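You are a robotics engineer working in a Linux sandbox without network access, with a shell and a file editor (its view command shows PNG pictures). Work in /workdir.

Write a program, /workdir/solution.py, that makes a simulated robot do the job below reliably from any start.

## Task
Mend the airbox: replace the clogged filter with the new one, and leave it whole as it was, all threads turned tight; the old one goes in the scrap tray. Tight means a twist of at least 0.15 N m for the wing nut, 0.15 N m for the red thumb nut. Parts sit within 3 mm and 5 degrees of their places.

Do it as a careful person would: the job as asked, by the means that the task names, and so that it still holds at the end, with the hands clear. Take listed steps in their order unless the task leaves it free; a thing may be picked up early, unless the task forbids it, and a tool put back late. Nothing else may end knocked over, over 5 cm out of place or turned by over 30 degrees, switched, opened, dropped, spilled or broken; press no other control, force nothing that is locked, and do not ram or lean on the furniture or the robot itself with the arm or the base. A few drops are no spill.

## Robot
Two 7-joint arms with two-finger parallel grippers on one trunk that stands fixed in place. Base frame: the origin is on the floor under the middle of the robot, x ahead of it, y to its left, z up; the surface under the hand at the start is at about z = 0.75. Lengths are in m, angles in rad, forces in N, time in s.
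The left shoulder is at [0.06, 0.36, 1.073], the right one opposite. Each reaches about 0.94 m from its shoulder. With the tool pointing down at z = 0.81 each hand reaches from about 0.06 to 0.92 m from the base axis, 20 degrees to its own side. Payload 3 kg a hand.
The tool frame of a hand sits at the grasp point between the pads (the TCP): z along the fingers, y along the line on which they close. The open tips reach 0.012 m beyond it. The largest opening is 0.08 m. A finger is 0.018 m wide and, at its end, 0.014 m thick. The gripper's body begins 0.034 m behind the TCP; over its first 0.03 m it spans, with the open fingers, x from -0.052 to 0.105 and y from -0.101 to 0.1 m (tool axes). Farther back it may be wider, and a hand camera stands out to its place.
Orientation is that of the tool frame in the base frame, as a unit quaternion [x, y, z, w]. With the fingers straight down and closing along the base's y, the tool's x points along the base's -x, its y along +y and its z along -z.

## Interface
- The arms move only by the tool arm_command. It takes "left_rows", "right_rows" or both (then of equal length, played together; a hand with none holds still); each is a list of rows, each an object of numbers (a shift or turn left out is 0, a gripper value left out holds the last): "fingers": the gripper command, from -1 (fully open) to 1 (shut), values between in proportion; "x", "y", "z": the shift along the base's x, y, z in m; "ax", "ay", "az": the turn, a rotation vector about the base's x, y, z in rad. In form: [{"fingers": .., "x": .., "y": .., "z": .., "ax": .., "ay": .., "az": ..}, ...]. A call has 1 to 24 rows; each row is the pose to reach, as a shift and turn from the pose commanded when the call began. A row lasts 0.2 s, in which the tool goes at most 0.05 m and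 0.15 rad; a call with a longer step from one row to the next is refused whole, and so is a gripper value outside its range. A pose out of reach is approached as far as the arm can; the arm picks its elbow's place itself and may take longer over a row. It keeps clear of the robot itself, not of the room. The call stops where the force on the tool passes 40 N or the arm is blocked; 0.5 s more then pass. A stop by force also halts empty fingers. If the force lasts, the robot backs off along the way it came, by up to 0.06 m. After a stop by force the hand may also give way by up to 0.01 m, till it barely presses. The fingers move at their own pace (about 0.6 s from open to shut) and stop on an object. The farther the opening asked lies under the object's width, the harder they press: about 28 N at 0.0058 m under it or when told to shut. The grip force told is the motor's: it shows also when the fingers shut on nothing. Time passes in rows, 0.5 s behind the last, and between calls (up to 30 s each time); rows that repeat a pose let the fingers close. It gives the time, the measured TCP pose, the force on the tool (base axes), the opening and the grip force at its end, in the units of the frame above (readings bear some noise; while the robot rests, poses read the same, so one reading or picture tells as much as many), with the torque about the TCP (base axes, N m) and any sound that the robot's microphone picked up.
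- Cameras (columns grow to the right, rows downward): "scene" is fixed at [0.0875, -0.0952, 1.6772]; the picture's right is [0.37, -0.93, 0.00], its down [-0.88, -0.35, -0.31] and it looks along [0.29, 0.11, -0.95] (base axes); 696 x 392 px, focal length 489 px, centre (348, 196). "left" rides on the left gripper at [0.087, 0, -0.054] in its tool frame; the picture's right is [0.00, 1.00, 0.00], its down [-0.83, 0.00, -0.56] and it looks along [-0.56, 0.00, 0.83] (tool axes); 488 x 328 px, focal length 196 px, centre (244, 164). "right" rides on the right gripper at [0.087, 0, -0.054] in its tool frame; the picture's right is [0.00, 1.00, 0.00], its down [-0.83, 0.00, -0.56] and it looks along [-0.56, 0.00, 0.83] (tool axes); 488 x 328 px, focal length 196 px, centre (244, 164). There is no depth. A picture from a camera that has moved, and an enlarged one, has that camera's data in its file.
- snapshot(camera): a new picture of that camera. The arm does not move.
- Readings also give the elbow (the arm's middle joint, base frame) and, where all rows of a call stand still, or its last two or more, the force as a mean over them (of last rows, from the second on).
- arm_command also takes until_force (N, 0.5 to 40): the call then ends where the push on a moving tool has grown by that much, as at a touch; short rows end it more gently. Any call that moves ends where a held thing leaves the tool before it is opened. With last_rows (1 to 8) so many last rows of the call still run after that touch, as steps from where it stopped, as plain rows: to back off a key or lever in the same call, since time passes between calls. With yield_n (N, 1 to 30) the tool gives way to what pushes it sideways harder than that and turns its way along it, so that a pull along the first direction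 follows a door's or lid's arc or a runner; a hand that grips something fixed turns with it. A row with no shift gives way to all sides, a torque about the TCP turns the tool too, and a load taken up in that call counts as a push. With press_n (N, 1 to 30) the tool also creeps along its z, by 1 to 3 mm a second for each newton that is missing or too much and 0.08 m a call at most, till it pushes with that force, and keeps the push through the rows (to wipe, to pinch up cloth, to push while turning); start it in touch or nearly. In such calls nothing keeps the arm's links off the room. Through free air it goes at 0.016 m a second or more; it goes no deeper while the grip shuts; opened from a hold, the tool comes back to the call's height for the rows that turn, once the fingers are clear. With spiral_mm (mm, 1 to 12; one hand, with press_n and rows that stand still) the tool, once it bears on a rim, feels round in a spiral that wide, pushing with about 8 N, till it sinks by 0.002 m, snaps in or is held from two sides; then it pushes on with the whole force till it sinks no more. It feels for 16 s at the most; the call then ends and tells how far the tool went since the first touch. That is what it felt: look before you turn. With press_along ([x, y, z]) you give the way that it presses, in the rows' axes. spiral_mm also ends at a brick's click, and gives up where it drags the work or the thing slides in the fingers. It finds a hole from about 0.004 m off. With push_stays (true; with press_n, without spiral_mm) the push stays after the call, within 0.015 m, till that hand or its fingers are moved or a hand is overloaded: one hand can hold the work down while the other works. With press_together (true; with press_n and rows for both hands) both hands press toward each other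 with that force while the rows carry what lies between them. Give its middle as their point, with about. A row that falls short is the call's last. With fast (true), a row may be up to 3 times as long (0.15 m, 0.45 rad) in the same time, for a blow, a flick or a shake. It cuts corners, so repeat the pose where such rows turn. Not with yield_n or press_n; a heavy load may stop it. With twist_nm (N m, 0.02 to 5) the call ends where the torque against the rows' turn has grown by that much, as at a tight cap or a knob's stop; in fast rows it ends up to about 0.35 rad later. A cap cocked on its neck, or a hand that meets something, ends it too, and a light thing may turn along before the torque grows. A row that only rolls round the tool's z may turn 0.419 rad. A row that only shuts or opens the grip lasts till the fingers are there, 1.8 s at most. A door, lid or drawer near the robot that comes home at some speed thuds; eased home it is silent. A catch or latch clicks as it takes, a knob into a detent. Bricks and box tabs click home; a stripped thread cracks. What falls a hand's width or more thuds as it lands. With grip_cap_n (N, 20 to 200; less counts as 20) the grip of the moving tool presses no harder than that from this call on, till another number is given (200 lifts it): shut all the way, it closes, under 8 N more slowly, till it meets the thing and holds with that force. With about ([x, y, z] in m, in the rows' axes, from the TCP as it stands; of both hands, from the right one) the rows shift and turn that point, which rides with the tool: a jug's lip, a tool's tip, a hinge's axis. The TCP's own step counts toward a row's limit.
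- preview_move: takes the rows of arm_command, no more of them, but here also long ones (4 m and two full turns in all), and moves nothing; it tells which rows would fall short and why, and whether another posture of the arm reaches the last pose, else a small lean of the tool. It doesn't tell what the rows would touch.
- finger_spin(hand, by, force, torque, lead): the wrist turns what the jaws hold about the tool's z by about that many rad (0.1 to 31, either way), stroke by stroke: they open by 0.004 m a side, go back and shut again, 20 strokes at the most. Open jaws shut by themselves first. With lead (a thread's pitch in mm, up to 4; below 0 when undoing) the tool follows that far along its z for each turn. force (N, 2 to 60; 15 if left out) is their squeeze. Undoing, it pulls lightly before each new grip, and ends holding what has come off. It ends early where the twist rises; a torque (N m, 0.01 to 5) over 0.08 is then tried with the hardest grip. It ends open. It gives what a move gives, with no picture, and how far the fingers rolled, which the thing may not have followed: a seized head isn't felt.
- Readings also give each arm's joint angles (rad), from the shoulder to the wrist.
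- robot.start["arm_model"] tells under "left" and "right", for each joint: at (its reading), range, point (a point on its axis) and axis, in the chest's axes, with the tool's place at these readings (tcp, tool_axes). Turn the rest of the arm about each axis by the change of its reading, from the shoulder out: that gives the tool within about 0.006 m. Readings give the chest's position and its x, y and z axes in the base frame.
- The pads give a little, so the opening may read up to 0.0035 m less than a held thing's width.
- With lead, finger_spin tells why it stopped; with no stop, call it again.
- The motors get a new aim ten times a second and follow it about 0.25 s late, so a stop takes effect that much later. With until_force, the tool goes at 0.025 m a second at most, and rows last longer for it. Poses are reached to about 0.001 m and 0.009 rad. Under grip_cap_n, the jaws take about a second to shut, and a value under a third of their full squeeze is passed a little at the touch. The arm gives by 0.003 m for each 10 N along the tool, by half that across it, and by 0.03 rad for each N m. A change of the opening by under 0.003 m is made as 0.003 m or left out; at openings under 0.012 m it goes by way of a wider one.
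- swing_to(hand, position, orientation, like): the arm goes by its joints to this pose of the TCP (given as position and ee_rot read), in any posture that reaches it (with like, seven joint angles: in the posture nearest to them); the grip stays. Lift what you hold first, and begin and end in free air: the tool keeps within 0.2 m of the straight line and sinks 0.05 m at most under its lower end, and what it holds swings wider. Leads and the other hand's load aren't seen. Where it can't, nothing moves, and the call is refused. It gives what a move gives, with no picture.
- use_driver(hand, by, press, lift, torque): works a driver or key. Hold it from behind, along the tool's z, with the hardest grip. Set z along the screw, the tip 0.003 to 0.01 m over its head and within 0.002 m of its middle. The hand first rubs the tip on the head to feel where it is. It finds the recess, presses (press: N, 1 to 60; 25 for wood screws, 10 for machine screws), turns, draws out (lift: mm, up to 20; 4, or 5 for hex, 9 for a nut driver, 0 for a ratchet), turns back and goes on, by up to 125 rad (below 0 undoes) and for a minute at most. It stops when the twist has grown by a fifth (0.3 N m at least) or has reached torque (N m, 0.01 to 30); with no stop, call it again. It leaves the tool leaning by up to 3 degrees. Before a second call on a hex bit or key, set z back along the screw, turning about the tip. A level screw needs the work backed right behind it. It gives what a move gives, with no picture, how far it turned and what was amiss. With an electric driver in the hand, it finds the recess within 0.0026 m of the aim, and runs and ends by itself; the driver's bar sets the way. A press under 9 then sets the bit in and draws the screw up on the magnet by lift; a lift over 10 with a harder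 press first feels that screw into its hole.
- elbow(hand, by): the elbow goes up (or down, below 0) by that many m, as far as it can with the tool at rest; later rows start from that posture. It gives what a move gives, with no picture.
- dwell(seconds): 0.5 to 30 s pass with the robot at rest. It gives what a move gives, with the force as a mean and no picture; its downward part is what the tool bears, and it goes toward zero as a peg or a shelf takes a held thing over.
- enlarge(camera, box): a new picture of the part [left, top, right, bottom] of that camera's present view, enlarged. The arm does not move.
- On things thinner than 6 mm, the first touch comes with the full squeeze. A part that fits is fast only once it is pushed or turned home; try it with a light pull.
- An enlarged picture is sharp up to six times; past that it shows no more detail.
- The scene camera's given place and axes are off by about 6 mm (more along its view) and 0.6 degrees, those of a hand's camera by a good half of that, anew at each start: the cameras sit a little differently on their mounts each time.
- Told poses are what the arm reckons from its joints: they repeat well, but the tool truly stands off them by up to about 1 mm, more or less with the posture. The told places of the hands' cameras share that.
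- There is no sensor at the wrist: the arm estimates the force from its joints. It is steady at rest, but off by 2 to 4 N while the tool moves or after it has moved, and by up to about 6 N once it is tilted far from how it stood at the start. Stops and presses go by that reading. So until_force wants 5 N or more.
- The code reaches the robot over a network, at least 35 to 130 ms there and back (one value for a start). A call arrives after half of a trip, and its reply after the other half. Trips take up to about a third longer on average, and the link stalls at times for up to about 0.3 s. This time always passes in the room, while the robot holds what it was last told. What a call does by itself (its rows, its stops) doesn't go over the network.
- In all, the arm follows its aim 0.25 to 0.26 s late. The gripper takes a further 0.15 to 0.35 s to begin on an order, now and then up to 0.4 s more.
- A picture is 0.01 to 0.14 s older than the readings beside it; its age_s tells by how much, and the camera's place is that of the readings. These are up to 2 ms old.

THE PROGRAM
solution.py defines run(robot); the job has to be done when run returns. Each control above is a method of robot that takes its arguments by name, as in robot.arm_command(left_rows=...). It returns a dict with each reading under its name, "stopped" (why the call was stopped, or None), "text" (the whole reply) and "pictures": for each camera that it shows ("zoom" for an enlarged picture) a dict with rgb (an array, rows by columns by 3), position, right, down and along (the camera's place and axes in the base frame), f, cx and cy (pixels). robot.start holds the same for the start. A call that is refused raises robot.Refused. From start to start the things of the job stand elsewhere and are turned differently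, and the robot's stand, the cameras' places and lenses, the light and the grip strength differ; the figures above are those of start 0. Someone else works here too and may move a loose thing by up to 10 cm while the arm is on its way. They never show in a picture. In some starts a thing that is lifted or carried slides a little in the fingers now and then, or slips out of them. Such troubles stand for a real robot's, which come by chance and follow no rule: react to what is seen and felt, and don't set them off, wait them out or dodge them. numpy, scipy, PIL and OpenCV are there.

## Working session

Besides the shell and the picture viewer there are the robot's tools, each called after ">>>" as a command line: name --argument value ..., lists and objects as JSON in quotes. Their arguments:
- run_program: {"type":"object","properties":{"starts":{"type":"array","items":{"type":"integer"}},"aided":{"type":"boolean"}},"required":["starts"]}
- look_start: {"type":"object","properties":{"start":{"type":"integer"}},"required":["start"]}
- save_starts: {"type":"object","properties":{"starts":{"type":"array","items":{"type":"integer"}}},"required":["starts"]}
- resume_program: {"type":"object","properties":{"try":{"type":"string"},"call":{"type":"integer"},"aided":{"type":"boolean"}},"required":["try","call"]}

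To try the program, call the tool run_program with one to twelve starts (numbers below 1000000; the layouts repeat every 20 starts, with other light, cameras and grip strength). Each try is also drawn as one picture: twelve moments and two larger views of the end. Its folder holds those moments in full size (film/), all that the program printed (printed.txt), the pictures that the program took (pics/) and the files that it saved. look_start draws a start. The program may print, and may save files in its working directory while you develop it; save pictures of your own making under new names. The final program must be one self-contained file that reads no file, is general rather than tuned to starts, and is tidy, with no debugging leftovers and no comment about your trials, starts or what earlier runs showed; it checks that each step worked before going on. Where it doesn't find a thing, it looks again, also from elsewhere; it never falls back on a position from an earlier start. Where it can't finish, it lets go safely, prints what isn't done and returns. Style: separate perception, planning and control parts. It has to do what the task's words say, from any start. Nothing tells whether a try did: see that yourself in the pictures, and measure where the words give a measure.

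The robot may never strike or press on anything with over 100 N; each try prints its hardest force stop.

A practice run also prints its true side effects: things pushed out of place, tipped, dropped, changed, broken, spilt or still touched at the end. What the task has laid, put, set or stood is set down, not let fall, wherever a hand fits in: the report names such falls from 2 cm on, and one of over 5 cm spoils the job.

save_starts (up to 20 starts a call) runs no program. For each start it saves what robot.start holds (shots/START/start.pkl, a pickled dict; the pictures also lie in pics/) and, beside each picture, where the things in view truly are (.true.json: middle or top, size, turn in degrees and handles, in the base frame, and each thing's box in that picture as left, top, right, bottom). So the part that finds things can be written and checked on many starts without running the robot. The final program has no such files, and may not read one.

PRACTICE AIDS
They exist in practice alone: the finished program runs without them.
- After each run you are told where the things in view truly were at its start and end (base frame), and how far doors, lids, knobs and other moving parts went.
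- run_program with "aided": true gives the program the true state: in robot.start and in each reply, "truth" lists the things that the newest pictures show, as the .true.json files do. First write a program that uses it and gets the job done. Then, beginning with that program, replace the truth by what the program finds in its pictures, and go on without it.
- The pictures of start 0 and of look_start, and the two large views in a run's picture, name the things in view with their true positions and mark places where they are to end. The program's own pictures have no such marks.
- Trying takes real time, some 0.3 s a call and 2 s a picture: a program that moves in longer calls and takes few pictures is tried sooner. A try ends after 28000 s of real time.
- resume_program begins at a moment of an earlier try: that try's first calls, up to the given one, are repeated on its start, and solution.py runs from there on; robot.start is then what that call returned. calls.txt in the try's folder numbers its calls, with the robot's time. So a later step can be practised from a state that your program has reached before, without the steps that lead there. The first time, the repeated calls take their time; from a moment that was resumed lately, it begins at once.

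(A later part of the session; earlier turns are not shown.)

```bash
cd /workdir; wc -l src/*.py; diff -r /tmp/src_061 src | head -120
```

```text
    77 src/1_geometry.py
   246 src/2_models.py
   436 src/3_perception.py
   701 src/4_planning.py
   265 src/5_control.py
   909 src/6_job.py
  2634 total
diff -r /tmp/src_061/4_planning.py src/4_planning.py
9c9
< CHEST = 0.225  # how far ahead the wrist stays, so that the forearm clears the trunk and the other shoulder
---
> CHEST = 0.225  # how far the wrist stays ahead of the trunk's middle, and from the other shoulder
298c298,299
<     return ((radius > REACH[0]) & (radius < REACH[1]) & (bend > 0) & (wrists[:, 0] > CHEST)
---
>     from_body = np.minimum(wrists[:, 0], np.linalg.norm(wrists - SHOULDER * (1, -1), axis=1))
>     return ((radius > REACH[0]) & (radius < REACH[1]) & (bend > 0) & (from_body > CHEST)
307a309,314
> def strain(places):
>     """How far each place lies outside the right hand's easy reach."""
>     radius = np.linalg.norm(places[:, :2] - SHOULDER, axis=1)
>     return np.abs(radius - np.clip(radius, *EASY_REACH))
> 
> 
538c545
<     """Hand places that would set the part on the bench within easy reach.
---
>     """Hand places that would set the part on the bench, in or near the working hand's easy reach.
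551,552c558
<     radius = np.linalg.norm(places[:, :2] - SHOULDER, axis=1)
<     keep = (edge_gap > -0.005) & (radius > EASY_REACH[0]) & (radius < EASY_REACH[1]) & within_reach(world, places)
---
>     keep = (edge_gap > -0.005) & (strain(places) < 0.045) & within_reach(world, places)
575c581,582
<             + 0.2 * np.abs(places[:, 4] * np.cos(places[:, 3] - np.arctan2(way[:, 1], way[:, 0]))))
---
>             + 0.2 * np.abs(places[:, 4] * np.cos(places[:, 3] - np.arctan2(way[:, 1], way[:, 0])))
>             + np.interp(strain(places), (0, 0.005, 0.045), (0, 0.3, 0.7)))
```

>>> run_program --starts '[150,152,153,154,155,156,157,158,159,160,161,163]' --aided false

```text
start 150: the program ran to its end; ended at 1190 s after 739 calls; force stops 0; side effects: none; picture: runs/064_start150/film.png
truly, at the start (base frame, m): air filter housing middle [0.374, -0.01, 0.795], turned -98.0 degrees; new filter middle [0.393, -0.202, 0.779], turned 155.0 degrees; housing cover middle [0.36, -0.009, 0.836], turned -98.0 degrees; red thumb nut middle [0.371, 0.071, 0.833], turned -98.0 degrees; red thumb nut middle [0.35, -0.088, 0.833], turned -98.0 degrees; scrap tray top [0.43, 0.308, 0.754], turned -99.0 degrees; airbox leaflet middle [0.616, -0.027, 0.883], turned -91.0 degrees; scrap tray middle [0.43, 0.308, 0.765], turned -99.0 degrees
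truly, at the end (base frame, m): air filter housing middle [0.369, -0.013, 0.795], turned -98.0 degrees; housing cover middle [0.355, -0.011, 0.836], turned -98.0 degrees; red thumb nut middle [0.366, 0.068, 0.833], turned 125.0 degrees; red thumb nut middle [0.343, -0.091, 0.833], turned -18.0 degrees; clogged filter middle [0.428, 0.308, 0.783], turned -90.0 degrees; scrap tray top [0.43, 0.308, 0.754], turned -99.0 degrees
Looking for the end plate.
The wing nut bears 0.30 N m.
The right thumb nut bears 0.25 N m.
The left thumb nut bears 0.27 N m.
The airbox is mended.

start 152: the program ran to its end; ended at 1103 s after 698 calls; force stops 0; side effects: none; picture: runs/064_start152/film.png
truly, at the start (base frame, m): air filter housing middle [0.5, -0.082, 0.795], turned -124.0 degrees; new filter middle [0.504, -0.382, 0.779], turned 117.0 degrees; housing cover middle [0.488, -0.074, 0.836], turned -124.0 degrees; red thumb nut middle [0.533, -0.008, 0.833], turned -124.0 degrees; red thumb nut middle [0.443, -0.14, 0.833], turned -124.0 degrees; scrap tray top [0.497, 0.166, 0.754], turned -121.0 degrees; scrap tray middle [0.497, 0.166, 0.765], turned -121.0 degrees; airbox leaflet middle [0.769, 0.023, 0.883], turned -90.0 degrees
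truly, at the end (base frame, m): air filter housing middle [0.498, -0.087, 0.795], turned -123.0 degrees; housing cover middle [0.486, -0.079, 0.836], turned -123.0 degrees; red thumb nut middle [0.53, -0.012, 0.833], turned -97.0 degrees; red thumb nut middle [0.443, -0.147, 0.833], turned 91.0 degrees; clogged filter middle [0.496, 0.166, 0.783], turned -90.0 degrees; scrap tray top [0.497, 0.166, 0.754], turned -121.0 degrees
The wing nut bears 0.30 N m.
The right thumb nut bears 0.27 N m.
The left thumb nut bears 0.27 N m.
The airbox is mended.

start 153: the program ran to its end; ended at 1292 s after 888 calls; force stops 0; side effects: none; picture: runs/064_start153/film.png
truly, at the start (base frame, m): air filter housing middle [0.515, -0.159, 0.795], turned -91.0 degrees; new filter middle [0.565, -0.421, 0.779], turned 129.0 degrees; housing cover middle [0.501, -0.159, 0.836], turned -91.0 degrees; red thumb nut middle [0.502, -0.079, 0.833], turned -91.0 degrees; red thumb nut middle [0.5, -0.239, 0.833], turned -91.0 degrees; scrap tray top [0.482, 0.077, 0.754], turned -84.0 degrees; scrap tray middle [0.482, 0.077, 0.765], turned -84.0 degrees; airbox leaflet middle [0.797, -0.189, 0.883], turned -88.0 degrees
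truly, at the end (base frame, m): air filter housing middle [0.514, -0.159, 0.795], turned -91.0 degrees; housing cover middle [0.5, -0.16, 0.836], turned -91.0 degrees; red thumb nut middle [0.502, -0.079, 0.833], turned 25.0 degrees; red thumb nut middle [0.498, -0.239, 0.833], turned 114.0 degrees; clogged filter middle [0.481, 0.077, 0.783], turned -90.0 degrees; scrap tray top [0.482, 0.077, 0.754], turned -84.0 degrees
The wing nut bears 0.31 N m.
The right thumb nut bears 0.23 N m.
The left thumb nut bears 0.28 N m.
The airbox is mended.

start 154: the program ran to its end; ended at 1100 s after 673 calls; force stops 0; side effects: none; picture: runs/064_start154/film.png
truly, at the start (base frame, m): air filter housing middle [0.45, -0.116, 0.795], turned -76.0 degrees; new filter middle [0.361, -0.352, 0.779], turned 61.0 degrees; housing cover middle [0.436, -0.12, 0.836], turned -76.0 degrees; red thumb nut middle [0.417, -0.042, 0.833], turned -76.0 degrees; red thumb nut middle [0.456, -0.197, 0.833], turned -76.0 degrees; scrap tray top [0.408, 0.143, 0.754], turned -101.0 degrees; airbox leaflet middle [0.695, -0.077, 0.883], turned -87.0 degrees; scrap tray middle [0.408, 0.143, 0.765], turned -101.0 degrees
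truly, at the end (base frame, m): air filter housing middle [0.45, -0.116, 0.795], turned -76.0 degrees; housing cover middle [0.437, -0.119, 0.836], turned -77.0 degrees; red thumb nut middle [0.418, -0.041, 0.833], turned -48.0 degrees; red thumb nut middle [0.455, -0.197, 0.833], turned 133.0 degrees; clogged filter middle [0.408, 0.143, 0.783], turned -90.0 degrees; scrap tray top [0.408, 0.143, 0.754], turned -101.0 degrees
The wing nut bears 0.30 N m.
The right thumb nut bears 0.26 N m.
The left thumb nut bears 0.32 N m.
The airbox is mended.

start 155: the program ran to its end; ended at 1169 s after 695 calls; force stops 0; side effects: none; picture: runs/064_start155/film.png
truly, at the start (base frame, m): air filter housing middle [0.521, -0.105, 0.795], turned -102.0 degrees; new filter middle [0.588, -0.399, 0.779], turned -149.0 degrees; housing cover middle [0.507, -0.102, 0.836], turned -102.0 degrees; red thumb nut middle [0.523, -0.024, 0.833], turned -102.0 degrees; red thumb nut middle [0.491, -0.181, 0.833], turned -102.0 degrees; scrap tray top [0.517, 0.111, 0.754], turned -109.0 degrees; scrap tray middle [0.517, 0.111, 0.765], turned -109.0 degrees; airbox leaflet middle [0.819, -0.091, 0.883], turned -105.0 degrees
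truly, at the end (base frame, m): air filter housing middle [0.52, -0.106, 0.795], turned -101.0 degrees; new filter middle [0.506, -0.103, 0.783], turned -159.0 degrees; housing cover middle [0.506, -0.103, 0.836], turned -102.0 degrees; red thumb nut middle [0.522, -0.025, 0.833], turned 16.0 degrees; red thumb nut middle [0.49, -0.182, 0.833], turned -104.0 degrees; clogged filter middle [0.519, 0.113, 0.783], turned -90.0 degrees; scrap tray top [0.517, 0.111, 0.754], turned -109.0 degrees
The wing nut bears 0.27 N m.
The right thumb nut bears 0.32 N m.
The left thumb nut bears 0.26 N m.
The airbox is mended.

start 156: the program ran to its end; ended at 1166 s after 684 calls; force stops 0; side effects: none; picture: runs/064_start156/film.png
truly, at the start (base frame, m): air filter housing middle [0.49, -0.044, 0.795], turned -93.0 degrees; new filter middle [0.447, -0.278, 0.779], turned 117.0 degrees; housing cover middle [0.476, -0.043, 0.836], turned -93.0 degrees; red thumb nut middle [0.481, 0.036, 0.833], turned -93.0 degrees; red thumb nut middle [0.471, -0.123, 0.833], turned -93.0 degrees; scrap tray top [0.487, 0.181, 0.754], turned -99.0 degrees; scrap tray middle [0.487, 0.181, 0.765], turned -99.0 degrees; airbox leaflet middle [0.712, -0.055, 0.883], turned -94.0 degrees
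truly, at the end (base frame, m): air filter housing middle [0.497, -0.041, 0.795], turned -96.0 degrees; housing cover middle [0.483, -0.039, 0.836], turned -96.0 degrees; red thumb nut middle [0.492, 0.04, 0.833], turned 129.0 degrees; red thumb nut middle [0.474, -0.119, 0.833], turned 108.0 degrees; clogged filter middle [0.488, 0.181, 0.783], turned -90.0 degrees; scrap tray top [0.487, 0.181, 0.754], turned -99.0 degrees
Looking for the new filter.
The wing nut bears 0.28 N m.
The right thumb nut bears 0.31 N m.
The left thumb nut bears 0.27 N m.
The airbox is mended.

start 157: the program ran to its end; ended at 1212 s after 742 calls; force stops 0; side effects: none; picture: runs/064_start157/film.png
truly, at the start (base frame, m): air filter housing middle [0.399, 0.022, 0.795], turned -94.0 degrees; new filter middle [0.427, -0.255, 0.779], turned -159.0 degrees; housing cover middle [0.385, 0.023, 0.836], turned -94.0 degrees; red thumb nut middle [0.391, 0.103, 0.833], turned -94.0 degrees; red thumb nut middle [0.379, -0.057, 0.833], turned -94.0 degrees; scrap tray top [0.311, 0.214, 0.754], turned -89.0 degrees; airbox leaflet middle [0.661, 0.019, 0.883], turned -100.0 degrees; scrap tray middle [0.311, 0.214, 0.765], turned -89.0 degrees
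truly, at the end (base frame, m): air filter housing middle [0.4, 0.018, 0.795], turned -92.0 degrees; housing cover middle [0.386, 0.018, 0.836], turned -93.0 degrees; red thumb nut middle [0.389, 0.098, 0.833], turned 112.0 degrees; red thumb nut middle [0.382, -0.061, 0.833], turned 114.0 degrees; clogged filter middle [0.311, 0.214, 0.783], turned -90.0 degrees
The wing nut bears 0.29 N m.
Looking for the cover.
The right thumb nut bears 0.28 N m.
The left thumb nut bears 0.25 N m.
The airbox is mended.

start 158: the program ran to its end; ended at 1205 s after 774 calls; force stops 0; side effects: none; picture: runs/064_start158/film.png
truly, at the start (base frame, m): air filter housing middle [0.462, -0.004, 0.795], turned -93.0 degrees; new filter middle [0.447, -0.265, 0.779], turned 42.0 degrees; housing cover middle [0.448, -0.004, 0.836], turned -93.0 degrees; red thumb nut middle [0.452, 0.076, 0.833], turned -93.0 degrees; red thumb nut middle [0.443, -0.083, 0.833], turned -93.0 degrees; scrap tray top [0.503, 0.276, 0.754], turned -105.0 degrees; scrap tray middle [0.503, 0.276, 0.765], turned -105.0 degrees; airbox leaflet middle [0.717, -0.009, 0.883], turned -94.0 degrees
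truly, at the end (base frame, m): air filter housing middle [0.465, -0.005, 0.795], turned -92.0 degrees; housing cover middle [0.451, -0.004, 0.836], turned -92.0 degrees; red thumb nut middle [0.453, 0.076, 0.833], turned -76.0 degrees; red thumb nut middle [0.449, -0.084, 0.833], turned 112.0 degrees; clogged filter middle [0.503, 0.275, 0.783], turned -90.0 degrees; scrap tray top [0.503, 0.276, 0.754], turned -105.0 degrees
The wing nut bears 0.33 N m.
The right thumb nut bears 0.37 N m.
Looking for the left thumb nut.
Looking for the left thumb nut.
The left thumb nut bears 0.28 N m.
The airbox is mended.

start 159: the program ran to its end; ended at 1089 s after 676 calls; force stops 0; side effects: none; picture: runs/064_start159/film.png
truly, at the start (base frame, m): air filter housing middle [0.473, -0.176, 0.795], turned -88.0 degrees; new filter middle [0.404, -0.419, 0.779], turned -12.0 degrees; housing cover middle [0.459, -0.176, 0.836], turned -88.0 degrees; red thumb nut middle [0.456, -0.096, 0.833], turned -88.0 degrees; red thumb nut middle [0.462, -0.256, 0.833], turned -88.0 degrees; scrap tray top [0.506, 0.043, 0.754], turned -64.0 degrees; scrap tray middle [0.506, 0.043, 0.765], turned -64.0 degrees
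truly, at the end (base frame, m): air filter housing middle [0.468, -0.176, 0.795], turned -94.0 degrees; new filter middle [0.454, -0.176, 0.783], turned -16.0 degrees; housing cover middle [0.453, -0.175, 0.836], turned -94.0 degrees; red thumb nut middle [0.459, -0.095, 0.833], turned -132.0 degrees; red thumb nut middle [0.448, -0.255, 0.833], turned 85.0 degrees; clogged filter middle [0.505, 0.043, 0.783], turned -90.0 degrees; scrap tray top [0.506, 0.043, 0.754], turned -64.0 degrees
The wing nut bears 0.30 N m.
The right thumb nut bears 0.39 N m.
The left thumb nut bears 0.22 N m.
The airbox is mended.

start 160: the program ran to its end; ended at 1194 s after 726 calls; force stops 0; side effects: none; picture: runs/064_start160/film.png
truly, at the start (base frame, m): air filter housing middle [0.377, -0.069, 0.795], turned -103.0 degrees; new filter middle [0.349, -0.277, 0.779], turned -87.0 degrees; housing cover middle [0.364, -0.065, 0.836], turned -103.0 degrees; red thumb nut middle [0.382, 0.012, 0.833], turned -103.0 degrees; red thumb nut middle [0.345, -0.143, 0.833], turned -103.0 degrees; scrap tray top [0.348, 0.138, 0.754], turned -95.0 degrees; airbox leaflet middle [0.647, -0.074, 0.883], turned -96.0 degrees; scrap tray middle [0.348, 0.138, 0.765], turned -95.0 degrees
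truly, at the end (base frame, m): air filter housing middle [0.38, -0.071, 0.795], turned -102.0 degrees; housing cover middle [0.365, -0.069, 0.836], turned -102.0 degrees; red thumb nut middle [0.382, 0.01, 0.833], turned 101.0 degrees; red thumb nut middle [0.349, -0.147, 0.833], turned 105.0 degrees; clogged filter middle [0.347, 0.136, 0.783], turned -90.0 degrees; scrap tray top [0.348, 0.138, 0.754], turned -95.0 degrees
Looking for the end plate.
The wing nut bears 0.28 N m.
The right thumb nut bears 0.32 N m.
The left thumb nut bears 0.27 N m.
The airbox is mended.

start 161: the program ran to its end; ended at 1267 s after 779 calls; force stops 0; side effects: none; picture: runs/064_start161/film.png
truly, at the start (base frame, m): air filter housing middle [0.394, -0.065, 0.795], turned -104.0 degrees; new filter middle [0.385, -0.295, 0.779], turned -45.0 degrees; housing cover middle [0.38, -0.062, 0.836], turned -104.0 degrees; red thumb nut middle [0.4, 0.016, 0.833], turned -104.0 degrees; red thumb nut middle [0.361, -0.139, 0.833], turned -104.0 degrees; scrap tray top [0.413, 0.193, 0.754], turned -81.0 degrees; airbox leaflet middle [0.656, 0.055, 0.883], turned -86.0 degrees; scrap tray middle [0.413, 0.193, 0.765], turned -81.0 degrees
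truly, at the end (base frame, m): air filter housing middle [0.396, -0.063, 0.795], turned -106.0 degrees; housing cover middle [0.382, -0.058, 0.836], turned -106.0 degrees; red thumb nut middle [0.405, 0.018, 0.833], turned 168.0 degrees; red thumb nut middle [0.361, -0.136, 0.833], turned -61.0 degrees; clogged filter middle [0.414, 0.191, 0.783], turned -90.0 degrees; scrap tray top [0.413, 0.193, 0.754], turned -81.0 degrees
The left thumb nut has slipped out of the fingers.
Looking for the left thumb nut.
The wing nut bears 0.29 N m.
Looking for the right thumb nut.
The right thumb nut bears 0.26 N m.
The left thumb nut bears 0.27 N m.
The airbox is mended.

start 163: the program ran to its end; ended at 1185 s after 733 calls; force stops 0; side effects: none; picture: runs/064_start163/film.png
truly, at the start (base frame, m): air filter housing middle [0.369, 0.045, 0.795], turned -92.0 degrees; new filter middle [0.424, -0.173, 0.779], turned 11.0 degrees; housing cover middle [0.355, 0.045, 0.836], turned -92.0 degrees; red thumb nut middle [0.358, 0.125, 0.833], turned -92.0 degrees; red thumb nut middle [0.352, -0.034, 0.833], turned -92.0 degrees; scrap tray top [0.381, 0.297, 0.754], turned -100.0 degrees; scrap tray middle [0.381, 0.297, 0.765], turned -100.0 degrees; airbox leaflet middle [0.6, 0.126, 0.883], turned -83.0 degrees
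truly, at the end (base frame, m): air filter housing middle [0.361, 0.046, 0.795], turned -94.0 degrees; housing cover middle [0.346, 0.046, 0.836], turned -94.0 degrees; red thumb nut middle [0.352, 0.126, 0.833], turned 110.0 degrees; red thumb nut middle [0.341, -0.033, 0.833], turned 108.0 degrees; clogged filter middle [0.38, 0.298, 0.783], turned -90.0 degrees; scrap tray top [0.381, 0.297, 0.754], turned -100.0 degrees
The end plate has slipped out of the fingers.
Looking for the end plate.
The wing nut bears 0.28 N m.
The right thumb nut bears 0.23 N m.
The left thumb nut bears 0.29 N m.
The airbox is mended.
```

```bash
cd /workdir && cat dev/inner.py && python3 dev/inner.py 064 && ls runs/064_start163 && cat runs/064_start163/printed.txt | head -20; cp -r src /tmp/src_064
```

```text
import glob, json, sys, re, numpy as np, cv2
from PIL import Image, ImageDraw
tiles = []
for d in [d for a in sys.argv[1:] for d in sorted(glob.glob(f'runs/{a}_start*'), key=lambda s: int(s.split('start')[1]))]:
    fs = sorted(glob.glob(d + '/pics/*_zoom.png'), key=lambda f: int(re.search(r'(\d+)_zoom', f)[1]))
    best = None
    for f in fs:
        im = np.array(Image.open(f).convert('RGB'))
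        r, g, b = np.log(cv2.GaussianBlur(im.astype(np.float32), (0, 0), 1) + 6).transpose(2, 0, 1)
        j = json.load(open(f[:-3] + 'json'))
        brass = ((g - b) - (r - g) > 0.28)[100:230, 150:340].mean(); red = ((r - g) - 0.4 * np.maximum(g - b, 0) > 0.32).mean()
        if brass > 0.08 and red < 0.003 and j['position'][2] < 0.96: best = f
    n = int(re.search(r'(\d+)_zoom', best)[1])
    wide = [f for f in glob.glob(d + '/pics/*_right.png') if n - 12 <= int(re.search(r'(\d+)_right', f)[1]) < n]
    wide = max(wide, key=lambda f: json.load(open(f[:-3] + 'json'))['position'][2])
    t = Image.new('RGB', (430, 200)); t.paste(Image.open(wide).convert('RGB').crop((154, 0, 334, 200)), (0, 0)); t.paste(Image.open(best).convert('RGB').crop((39, 0, 449, 328)).resize((250, 200)), (180, 0))
    ImageDraw.Draw(t).text((3, 3), d.split('start')[1] + f' #{n}', fill=(255, 255, 0)); tiles.append(t)
S = Image.new('RGB', (430 * 3, 200 * ((len(tiles) + 2) // 3)))
for k, t in enumerate(tiles): S.paste(t, (430 * (k % 3), 200 * (k // 3)))
S.save('/tmp/inner.png')
calls.txt
film
film.png
pics
printed.txt
solution.py
The end plate has slipped out of the fingers.
Looking for the end plate.
The wing nut bears 0.28 N m.
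The right thumb nut bears 0.23 N m.
The left thumb nut bears 0.29 N m.
The airbox is mended.
```

View /tmp/inner.png

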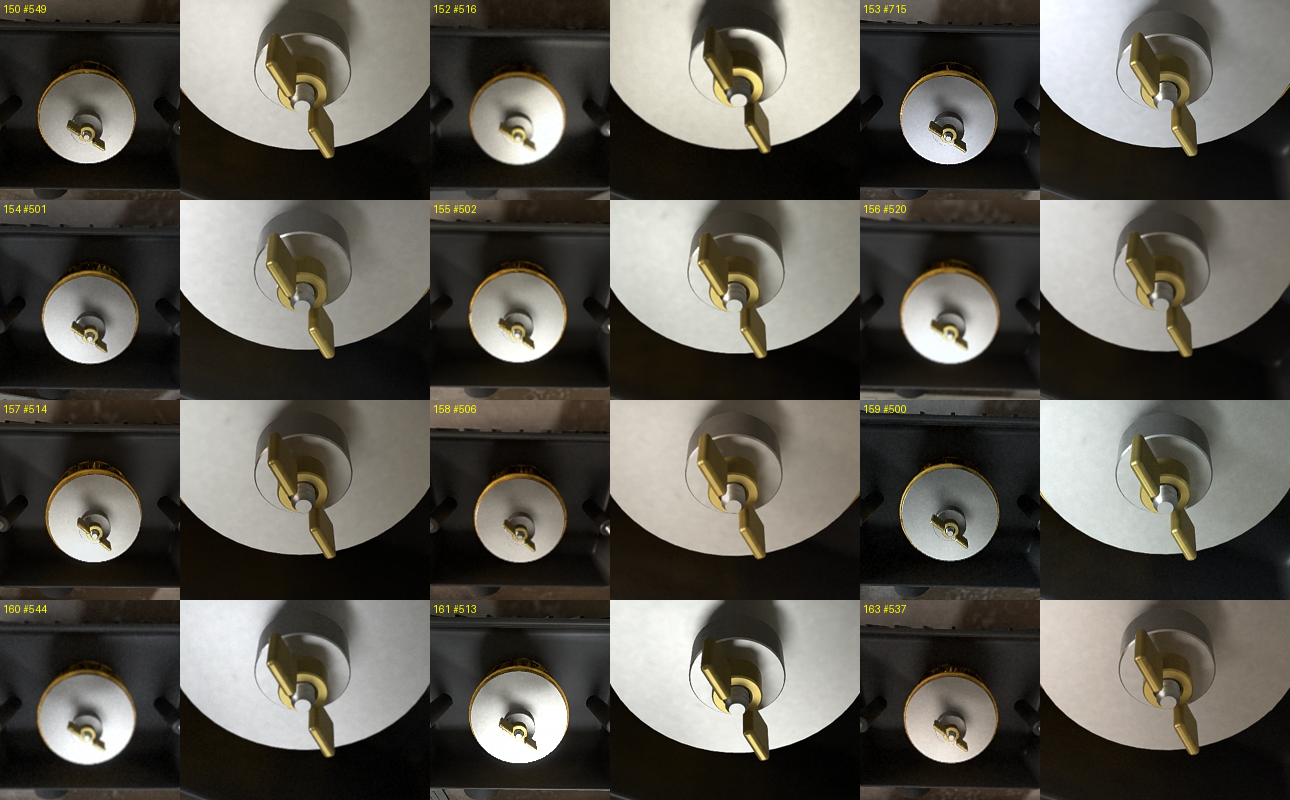

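View /workdir/runs/064_start163/film.png

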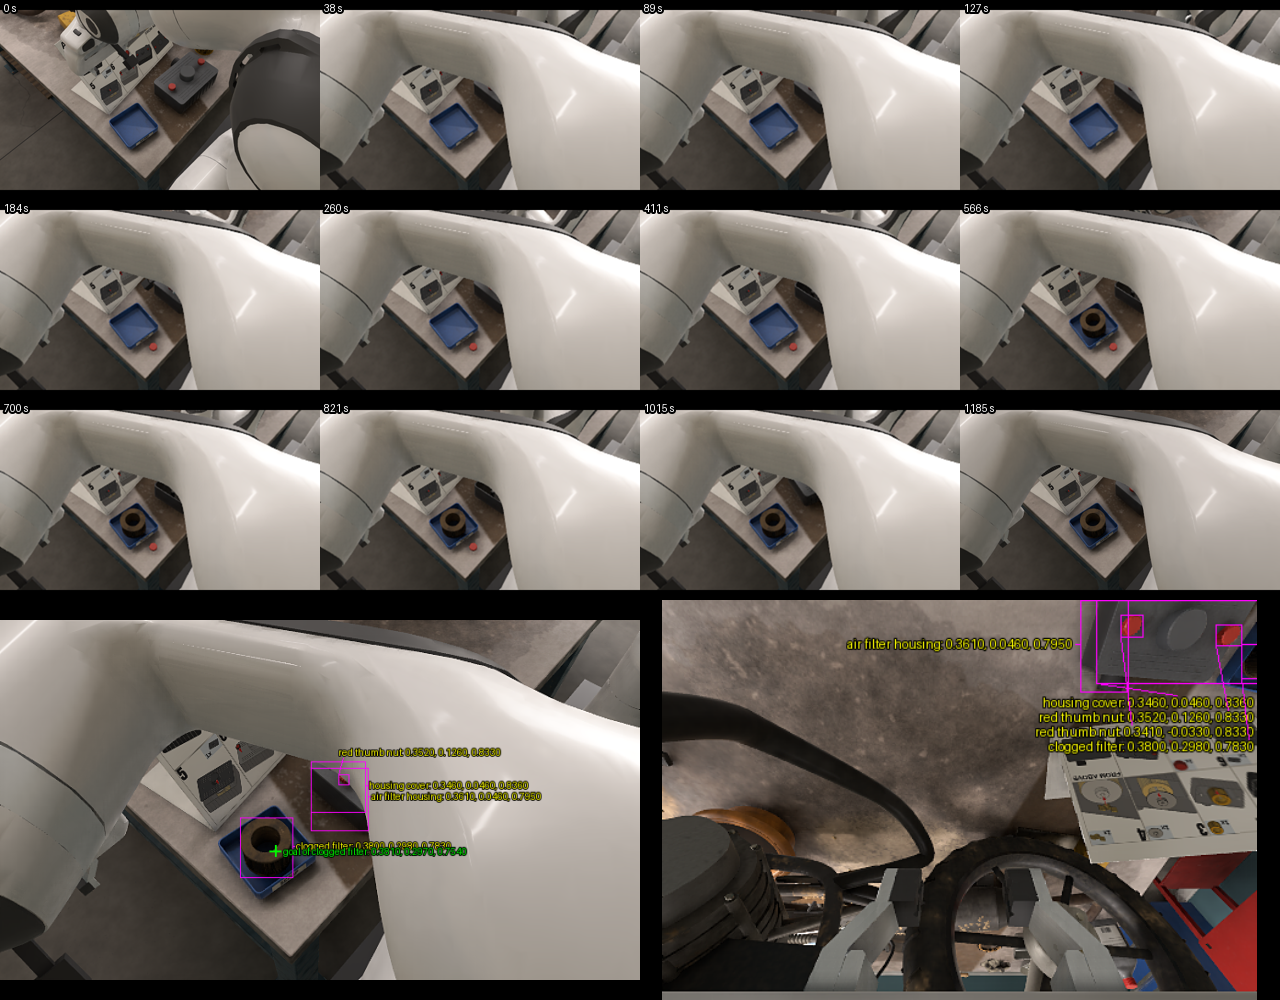

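>>> run_program --starts '[162,164,165,166,167,168,169,171,20482,31507,42608,53711]' --aided false

```text
start 162: the program ran to its end; ended at 1185 s after 699 calls; force stops 0; side effects: none; picture: runs/065_start162/film.png
truly, at the start (base frame, m): air filter housing middle [0.469, -0.102, 0.795], turned -83.0 degrees; new filter middle [0.507, -0.424, 0.779], turned -100.0 degrees; housing cover middle [0.455, -0.103, 0.836], turned -83.0 degrees; red thumb nut middle [0.446, -0.024, 0.833], turned -83.0 degrees; red thumb nut middle [0.464, -0.183, 0.833], turned -83.0 degrees; scrap tray top [0.423, 0.146, 0.754], turned -64.0 degrees; airbox leaflet middle [0.746, -0.084, 0.883], turned -83.0 degrees; scrap tray middle [0.423, 0.146, 0.765], turned -64.0 degrees
truly, at the end (base frame, m): air filter housing middle [0.47, -0.101, 0.795], turned -81.0 degrees; housing cover middle [0.455, -0.104, 0.836], turned -80.0 degrees; red thumb nut middle [0.443, -0.025, 0.833], turned 149.0 degrees; red thumb nut middle [0.469, -0.182, 0.833], turned 130.0 degrees; clogged filter middle [0.423, 0.147, 0.783], turned -90.0 degrees; scrap tray top [0.423, 0.146, 0.754], turned -64.0 degrees
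The wing nut bears 0.27 N m.
The right thumb nut bears 0.21 N m.
The left thumb nut bears 0.22 N m.
The airbox is mended.

start 164: the program ran to its end; ended at 1120 s after 696 calls; force stops 0; side effects: none; picture: runs/065_start164/film.png
truly, at the start (base frame, m): air filter housing middle [0.531, 0.0, 0.795], turned -102.0 degrees; new filter middle [0.561, -0.269, 0.779], turned 127.0 degrees; housing cover middle [0.517, 0.003, 0.836], turned -102.0 degrees; red thumb nut middle [0.534, 0.081, 0.833], turned -102.0 degrees; red thumb nut middle [0.5, -0.075, 0.833], turned -102.0 degrees; scrap tray top [0.535, 0.227, 0.754], turned -123.0 degrees; airbox leaflet middle [0.816, -0.068, 0.883], turned -85.0 degrees; scrap tray middle [0.535, 0.227, 0.765], turned -123.0 degrees
truly, at the end (base frame, m): air filter housing middle [0.534, 0.004, 0.795], turned -94.0 degrees; housing cover middle [0.52, 0.005, 0.836], turned -94.0 degrees; red thumb nut middle [0.525, 0.084, 0.833], turned 121.0 degrees; red thumb nut middle [0.515, -0.075, 0.833], turned 42.0 degrees; clogged filter middle [0.533, 0.227, 0.783], turned -90.0 degrees; scrap tray top [0.535, 0.227, 0.754], turned -123.0 degrees
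The wing nut bears 0.30 N m.
The right thumb nut bears 0.20 N m.
The left thumb nut bears 0.30 N m.
The airbox is mended.

start 165: the program ran to its end; ended at 1133 s after 684 calls; force stops 0; side effects: none; picture: runs/065_start165/film.png
truly, at the start (base frame, m): air filter housing middle [0.486, -0.03, 0.795], turned -93.0 degrees; new filter middle [0.572, -0.237, 0.779], turned -133.0 degrees; housing cover middle [0.472, -0.03, 0.836], turned -93.0 degrees; red thumb nut middle [0.476, 0.05, 0.833], turned -93.0 degrees; red thumb nut middle [0.468, -0.11, 0.833], turned -93.0 degrees; scrap tray top [0.502, 0.164, 0.754], turned -84.0 degrees; scrap tray middle [0.502, 0.164, 0.765], turned -84.0 degrees; airbox leaflet middle [0.701, 0.099, 0.883], turned -93.0 degrees
truly, at the end (base frame, m): air filter housing middle [0.481, -0.032, 0.795], turned -93.0 degrees; new filter middle [0.467, -0.032, 0.783], turned -122.0 degrees; housing cover middle [0.467, -0.032, 0.836], turned -94.0 degrees; red thumb nut middle [0.472, 0.048, 0.833], turned 173.0 degrees; red thumb nut middle [0.462, -0.111, 0.833], turned -107.0 degrees; clogged filter middle [0.503, 0.162, 0.783], turned -90.0 degrees; scrap tray top [0.502, 0.164, 0.754], turned -84.0 degrees
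The wing nut bears 0.27 N m.
The right thumb nut bears 0.31 N m.
The left thumb nut bears 0.26 N m.
The airbox is mended.

start 166: the program ran to its end; ended at 1129 s after 704 calls; force stops 0; side effects: none; picture: runs/065_start166/film.png
truly, at the start (base frame, m): air filter housing middle [0.358, -0.081, 0.795], turned -100.0 degrees; new filter middle [0.355, -0.277, 0.779], turned -106.0 degrees; housing cover middle [0.344, -0.078, 0.836], turned -100.0 degrees; red thumb nut middle [0.359, 0.0, 0.833], turned -100.0 degrees; red thumb nut middle [0.33, -0.157, 0.833], turned -100.0 degrees; scrap tray top [0.391, 0.166, 0.754], turned -86.0 degrees; airbox leaflet middle [0.608, -0.136, 0.883], turned -93.0 degrees; scrap tray middle [0.391, 0.166, 0.765], turned -86.0 degrees
truly, at the end (base frame, m): air filter housing middle [0.364, -0.083, 0.795], turned -107.0 degrees; housing cover middle [0.35, -0.078, 0.836], turned -107.0 degrees; red thumb nut middle [0.373, -0.002, 0.833], turned 100.0 degrees; red thumb nut middle [0.327, -0.156, 0.833], turned 132.0 degrees; clogged filter middle [0.391, 0.165, 0.783], turned -90.0 degrees; scrap tray top [0.391, 0.166, 0.754], turned -86.0 degrees
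The wing nut bears 0.28 N m.
The right thumb nut bears 0.22 N m.
The left thumb nut bears 0.34 N m.
The airbox is mended.

start 167: the program ran to its end; ended at 1152 s after 693 calls; force stops 0; side effects: none; picture: runs/065_start167/film.png
truly, at the start (base frame, m): air filter housing middle [0.445, -0.007, 0.795], turned -70.0 degrees; new filter middle [0.383, -0.252, 0.779], turned 170.0 degrees; housing cover middle [0.431, -0.012, 0.836], turned -70.0 degrees; red thumb nut middle [0.405, 0.064, 0.833], turned -70.0 degrees; red thumb nut middle [0.458, -0.087, 0.833], turned -70.0 degrees; scrap tray top [0.474, 0.258, 0.754], turned -92.0 degrees; airbox leaflet middle [0.689, 0.117, 0.883], turned -92.0 degrees; scrap tray middle [0.474, 0.258, 0.765], turned -92.0 degrees
truly, at the end (base frame, m): air filter housing middle [0.445, -0.007, 0.795], turned -72.0 degrees; housing cover middle [0.432, -0.011, 0.836], turned -72.0 degrees; red thumb nut middle [0.408, 0.065, 0.833], turned -137.0 degrees; red thumb nut middle [0.456, -0.087, 0.833], turned 118.0 degrees; clogged filter middle [0.473, 0.257, 0.783], turned -90.0 degrees; scrap tray top [0.474, 0.258, 0.754], turned -92.0 degrees
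The wing nut bears 0.33 N m.
The right thumb nut bears 0.35 N m.
The left thumb nut bears 0.23 N m.
The airbox is mended.

start 168: the program ran to its end; ended at 452 s after 263 calls; force stops 0; side effects: none; picture: runs/065_start168/film.png
truly, at the start (base frame, m): air filter housing middle [0.501, -0.119, 0.795], turned -100.0 degrees; new filter middle [0.567, -0.348, 0.779], turned -44.0 degrees; housing cover middle [0.487, -0.116, 0.836], turned -100.0 degrees; red thumb nut middle [0.501, -0.038, 0.833], turned -100.0 degrees; red thumb nut middle [0.474, -0.195, 0.833], turned -100.0 degrees; scrap tray top [0.48, 0.136, 0.754], turned -76.0 degrees; scrap tray middle [0.48, 0.136, 0.765], turned -76.0 degrees; airbox leaflet middle [0.781, -0.191, 0.883], turned -87.0 degrees
truly, at the end (base frame, m): air filter housing middle [0.503, -0.121, 0.795], turned -99.0 degrees; new filter middle [0.5, -0.313, 0.779], turned -43.0 degrees; filter end plate middle [0.49, -0.118, 0.819], turned -99.0 degrees; housing cover middle [0.357, -0.451, 0.771], turned -85.0 degrees; wing nut middle [0.49, -0.118, 0.835], turned -99.0 degrees; red thumb nut middle [0.529, -0.488, 0.759], turned 79.0 degrees; red thumb nut middle [0.434, -0.519, 0.76], turned 49.0 degrees; clogged filter middle [0.49, -0.118, 0.783], turned -99.0 degrees; scrap tray top [0.48, 0.136, 0.754], turned -76.0 degrees
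Stopped: there is no room to put the cover down.
Not done: take off the cover; take off the wing nut; take off the end plate; put the clogged filter in the tray; fit the new filter; fit the end plate; fit the wing nut; fit the cover; fit the right thumb nut; fit the left thumb nut.

start 169: the program ran to its end; ended at 1428 s after 907 calls; force stops 0; side effects: none; picture: runs/065_start169/film.png
truly, at the start (base frame, m): air filter housing middle [0.394, -0.027, 0.795], turned -104.0 degrees; new filter middle [0.366, -0.311, 0.779], turned 11.0 degrees; housing cover middle [0.38, -0.024, 0.836], turned -104.0 degrees; red thumb nut middle [0.399, 0.054, 0.833], turned -104.0 degrees; red thumb nut middle [0.361, -0.101, 0.833], turned -104.0 degrees; scrap tray top [0.364, 0.261, 0.754], turned -86.0 degrees; airbox leaflet middle [0.667, -0.066, 0.883], turned -102.0 degrees; scrap tray middle [0.364, 0.261, 0.765], turned -86.0 degrees
truly, at the end (base frame, m): air filter housing middle [0.388, -0.025, 0.795], turned -106.0 degrees; housing cover middle [0.374, -0.021, 0.836], turned -106.0 degrees; red thumb nut middle [0.397, 0.055, 0.833], turned 108.0 degrees; red thumb nut middle [0.352, -0.098, 0.833], turned 34.0 degrees; clogged filter middle [0.365, 0.261, 0.783], turned -90.0 degrees; scrap tray top [0.364, 0.261, 0.754], turned -86.0 degrees
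The wing nut bears 0.28 N m.
The right thumb nut has slipped out of the fingers.
Looking for the right thumb nut.
Looking for the right thumb nut.
Looking for the right thumb nut.
The right thumb nut bears 0.23 N m.
The left thumb nut bears 0.34 N m.
The airbox is mended.

start 171: the program ran to its end; ended at 1120 s after 689 calls; force stops 0; side effects: none; picture: runs/065_start171/film.png
truly, at the start (base frame, m): air filter housing middle [0.482, 0.051, 0.795], turned -90.0 degrees; new filter middle [0.549, -0.203, 0.779], turned -144.0 degrees; housing cover middle [0.468, 0.051, 0.836], turned -90.0 degrees; red thumb nut middle [0.467, 0.131, 0.833], turned -90.0 degrees; red thumb nut middle [0.468, -0.029, 0.833], turned -90.0 degrees; scrap tray top [0.447, 0.279, 0.754], turned -106.0 degrees; airbox leaflet middle [0.775, 0.01, 0.883], turned -102.0 degrees; scrap tray middle [0.447, 0.279, 0.765], turned -106.0 degrees
truly, at the end (base frame, m): air filter housing middle [0.483, 0.049, 0.795], turned -91.0 degrees; new filter middle [0.469, 0.049, 0.783], turned -145.0 degrees; housing cover middle [0.469, 0.049, 0.836], turned -91.0 degrees; red thumb nut middle [0.471, 0.129, 0.833], turned 150.0 degrees; red thumb nut middle [0.467, -0.031, 0.833], turned 158.0 degrees; clogged filter middle [0.449, 0.282, 0.783], turned -90.0 degrees; scrap tray top [0.447, 0.279, 0.754], turned -106.0 degrees
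The wing nut bears 0.30 N m.
The right thumb nut bears 0.24 N m.
The left thumb nut bears 0.21 N m.
The airbox is mended.

start 20482: the program ran to its end; ended at 1132 s after 681 calls; force stops 0; side effects: none; picture: runs/065_start20482/film.png
truly, at the start (base frame, m): air filter housing middle [0.469, -0.102, 0.795], turned -83.0 degrees; new filter middle [0.507, -0.424, 0.779], turned -100.0 degrees; housing cover middle [0.455, -0.103, 0.836], turned -83.0 degrees; red thumb nut middle [0.446, -0.024, 0.833], turned -83.0 degrees; red thumb nut middle [0.464, -0.183, 0.833], turned -83.0 degrees; scrap tray top [0.423, 0.146, 0.754], turned -64.0 degrees; scrap tray middle [0.423, 0.146, 0.765], turned -64.0 degrees; airbox leaflet middle [0.746, -0.084, 0.883], turned -83.0 degrees
truly, at the end (base frame, m): air filter housing middle [0.471, -0.103, 0.795], turned -90.0 degrees; housing cover middle [0.457, -0.103, 0.836], turned -90.0 degrees; red thumb nut middle [0.457, -0.023, 0.833], turned 115.0 degrees; red thumb nut middle [0.456, -0.183, 0.833], turned 129.0 degrees; clogged filter middle [0.423, 0.146, 0.783], turned -90.0 degrees; scrap tray top [0.423, 0.146, 0.754], turned -64.0 degrees
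The wing nut bears 0.32 N m.
The right thumb nut bears 0.25 N m.
The left thumb nut bears 0.30 N m.
The airbox is mended.

start 31507: the program ran to its end; ended at 1288 s after 787 calls; force stops 0; side effects: none; picture: runs/065_start31507/film.png
truly, at the start (base frame, m): air filter housing middle [0.445, -0.007, 0.795], turned -70.0 degrees; new filter middle [0.383, -0.252, 0.779], turned 170.0 degrees; housing cover middle [0.431, -0.012, 0.836], turned -70.0 degrees; red thumb nut middle [0.405, 0.064, 0.833], turned -70.0 degrees; red thumb nut middle [0.458, -0.087, 0.833], turned -70.0 degrees; scrap tray top [0.474, 0.258, 0.754], turned -92.0 degrees; scrap tray middle [0.474, 0.258, 0.765], turned -92.0 degrees; airbox leaflet middle [0.689, 0.117, 0.883], turned -92.0 degrees
truly, at the end (base frame, m): air filter housing middle [0.441, -0.008, 0.795], turned -74.0 degrees; housing cover middle [0.428, -0.012, 0.836], turned -74.0 degrees; red thumb nut middle [0.406, 0.065, 0.833], turned -139.0 degrees; red thumb nut middle [0.449, -0.089, 0.833], turned 148.0 degrees; clogged filter middle [0.472, 0.258, 0.783], turned -90.0 degrees; scrap tray top [0.474, 0.258, 0.754], turned -92.0 degrees
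Looking for the new filter.
The wing nut bears 0.29 N m.
The right thumb nut bears 0.22 N m.
The left thumb nut bears 0.26 N m.
The airbox is mended.

start 42608: the program ran to its end; ended at 1143 s after 709 calls; force stops 0; side effects: none; picture: runs/065_start42608/film.png
truly, at the start (base frame, m): air filter housing middle [0.501, -0.119, 0.795], turned -100.0 degrees; new filter middle [0.567, -0.348, 0.779], turned -44.0 degrees; housing cover middle [0.487, -0.116, 0.836], turned -100.0 degrees; red thumb nut middle [0.501, -0.038, 0.833], turned -100.0 degrees; red thumb nut middle [0.474, -0.195, 0.833], turned -100.0 degrees; scrap tray top [0.48, 0.136, 0.754], turned -76.0 degrees; scrap tray middle [0.48, 0.136, 0.765], turned -76.0 degrees; airbox leaflet middle [0.781, -0.191, 0.883], turned -87.0 degrees
truly, at the end (base frame, m): air filter housing middle [0.498, -0.118, 0.795], turned -97.0 degrees; new filter middle [0.484, -0.116, 0.783], turned -41.0 degrees; housing cover middle [0.484, -0.116, 0.836], turned -97.0 degrees; red thumb nut middle [0.494, -0.037, 0.833], turned 49.0 degrees; red thumb nut middle [0.473, -0.196, 0.833], turned -163.0 degrees; clogged filter middle [0.482, 0.136, 0.783], turned -90.0 degrees; scrap tray top [0.48, 0.136, 0.754], turned -76.0 degrees
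The wing nut bears 0.30 N m.
The right thumb nut bears 0.22 N m.
The left thumb nut bears 0.19 N m.
The airbox is mended.

start 53711: the program ran to its end; ended at 1150 s after 688 calls; force stops 0; side effects: none; picture: runs/065_start53711/film.png
truly, at the start (base frame, m): air filter housing middle [0.482, 0.052, 0.795], turned -90.0 degrees; new filter middle [0.55, -0.203, 0.779], turned -144.0 degrees; housing cover middle [0.468, 0.051, 0.836], turned -90.0 degrees; red thumb nut middle [0.467, 0.131, 0.833], turned -90.0 degrees; red thumb nut middle [0.468, -0.029, 0.833], turned -90.0 degrees; scrap tray top [0.447, 0.28, 0.754], turned -106.0 degrees; scrap tray middle [0.447, 0.28, 0.765], turned -106.0 degrees; airbox leaflet middle [0.775, 0.01, 0.883], turned -102.0 degrees
truly, at the end (base frame, m): air filter housing middle [0.478, 0.051, 0.795], turned -89.0 degrees; new filter middle [0.464, 0.05, 0.783], turned -142.0 degrees; housing cover middle [0.465, 0.051, 0.836], turned -89.0 degrees; red thumb nut middle [0.463, 0.131, 0.833], turned 117.0 degrees; red thumb nut middle [0.465, -0.029, 0.833], turned 175.0 degrees; clogged filter middle [0.444, 0.276, 0.783], turned -90.0 degrees; scrap tray top [0.447, 0.28, 0.754], turned -106.0 degrees
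Looking for the scrap tray.
The wing nut bears 0.27 N m.
The right thumb nut bears 0.31 N m.
The left thumb nut bears 0.25 N m.
The airbox is mended.
```

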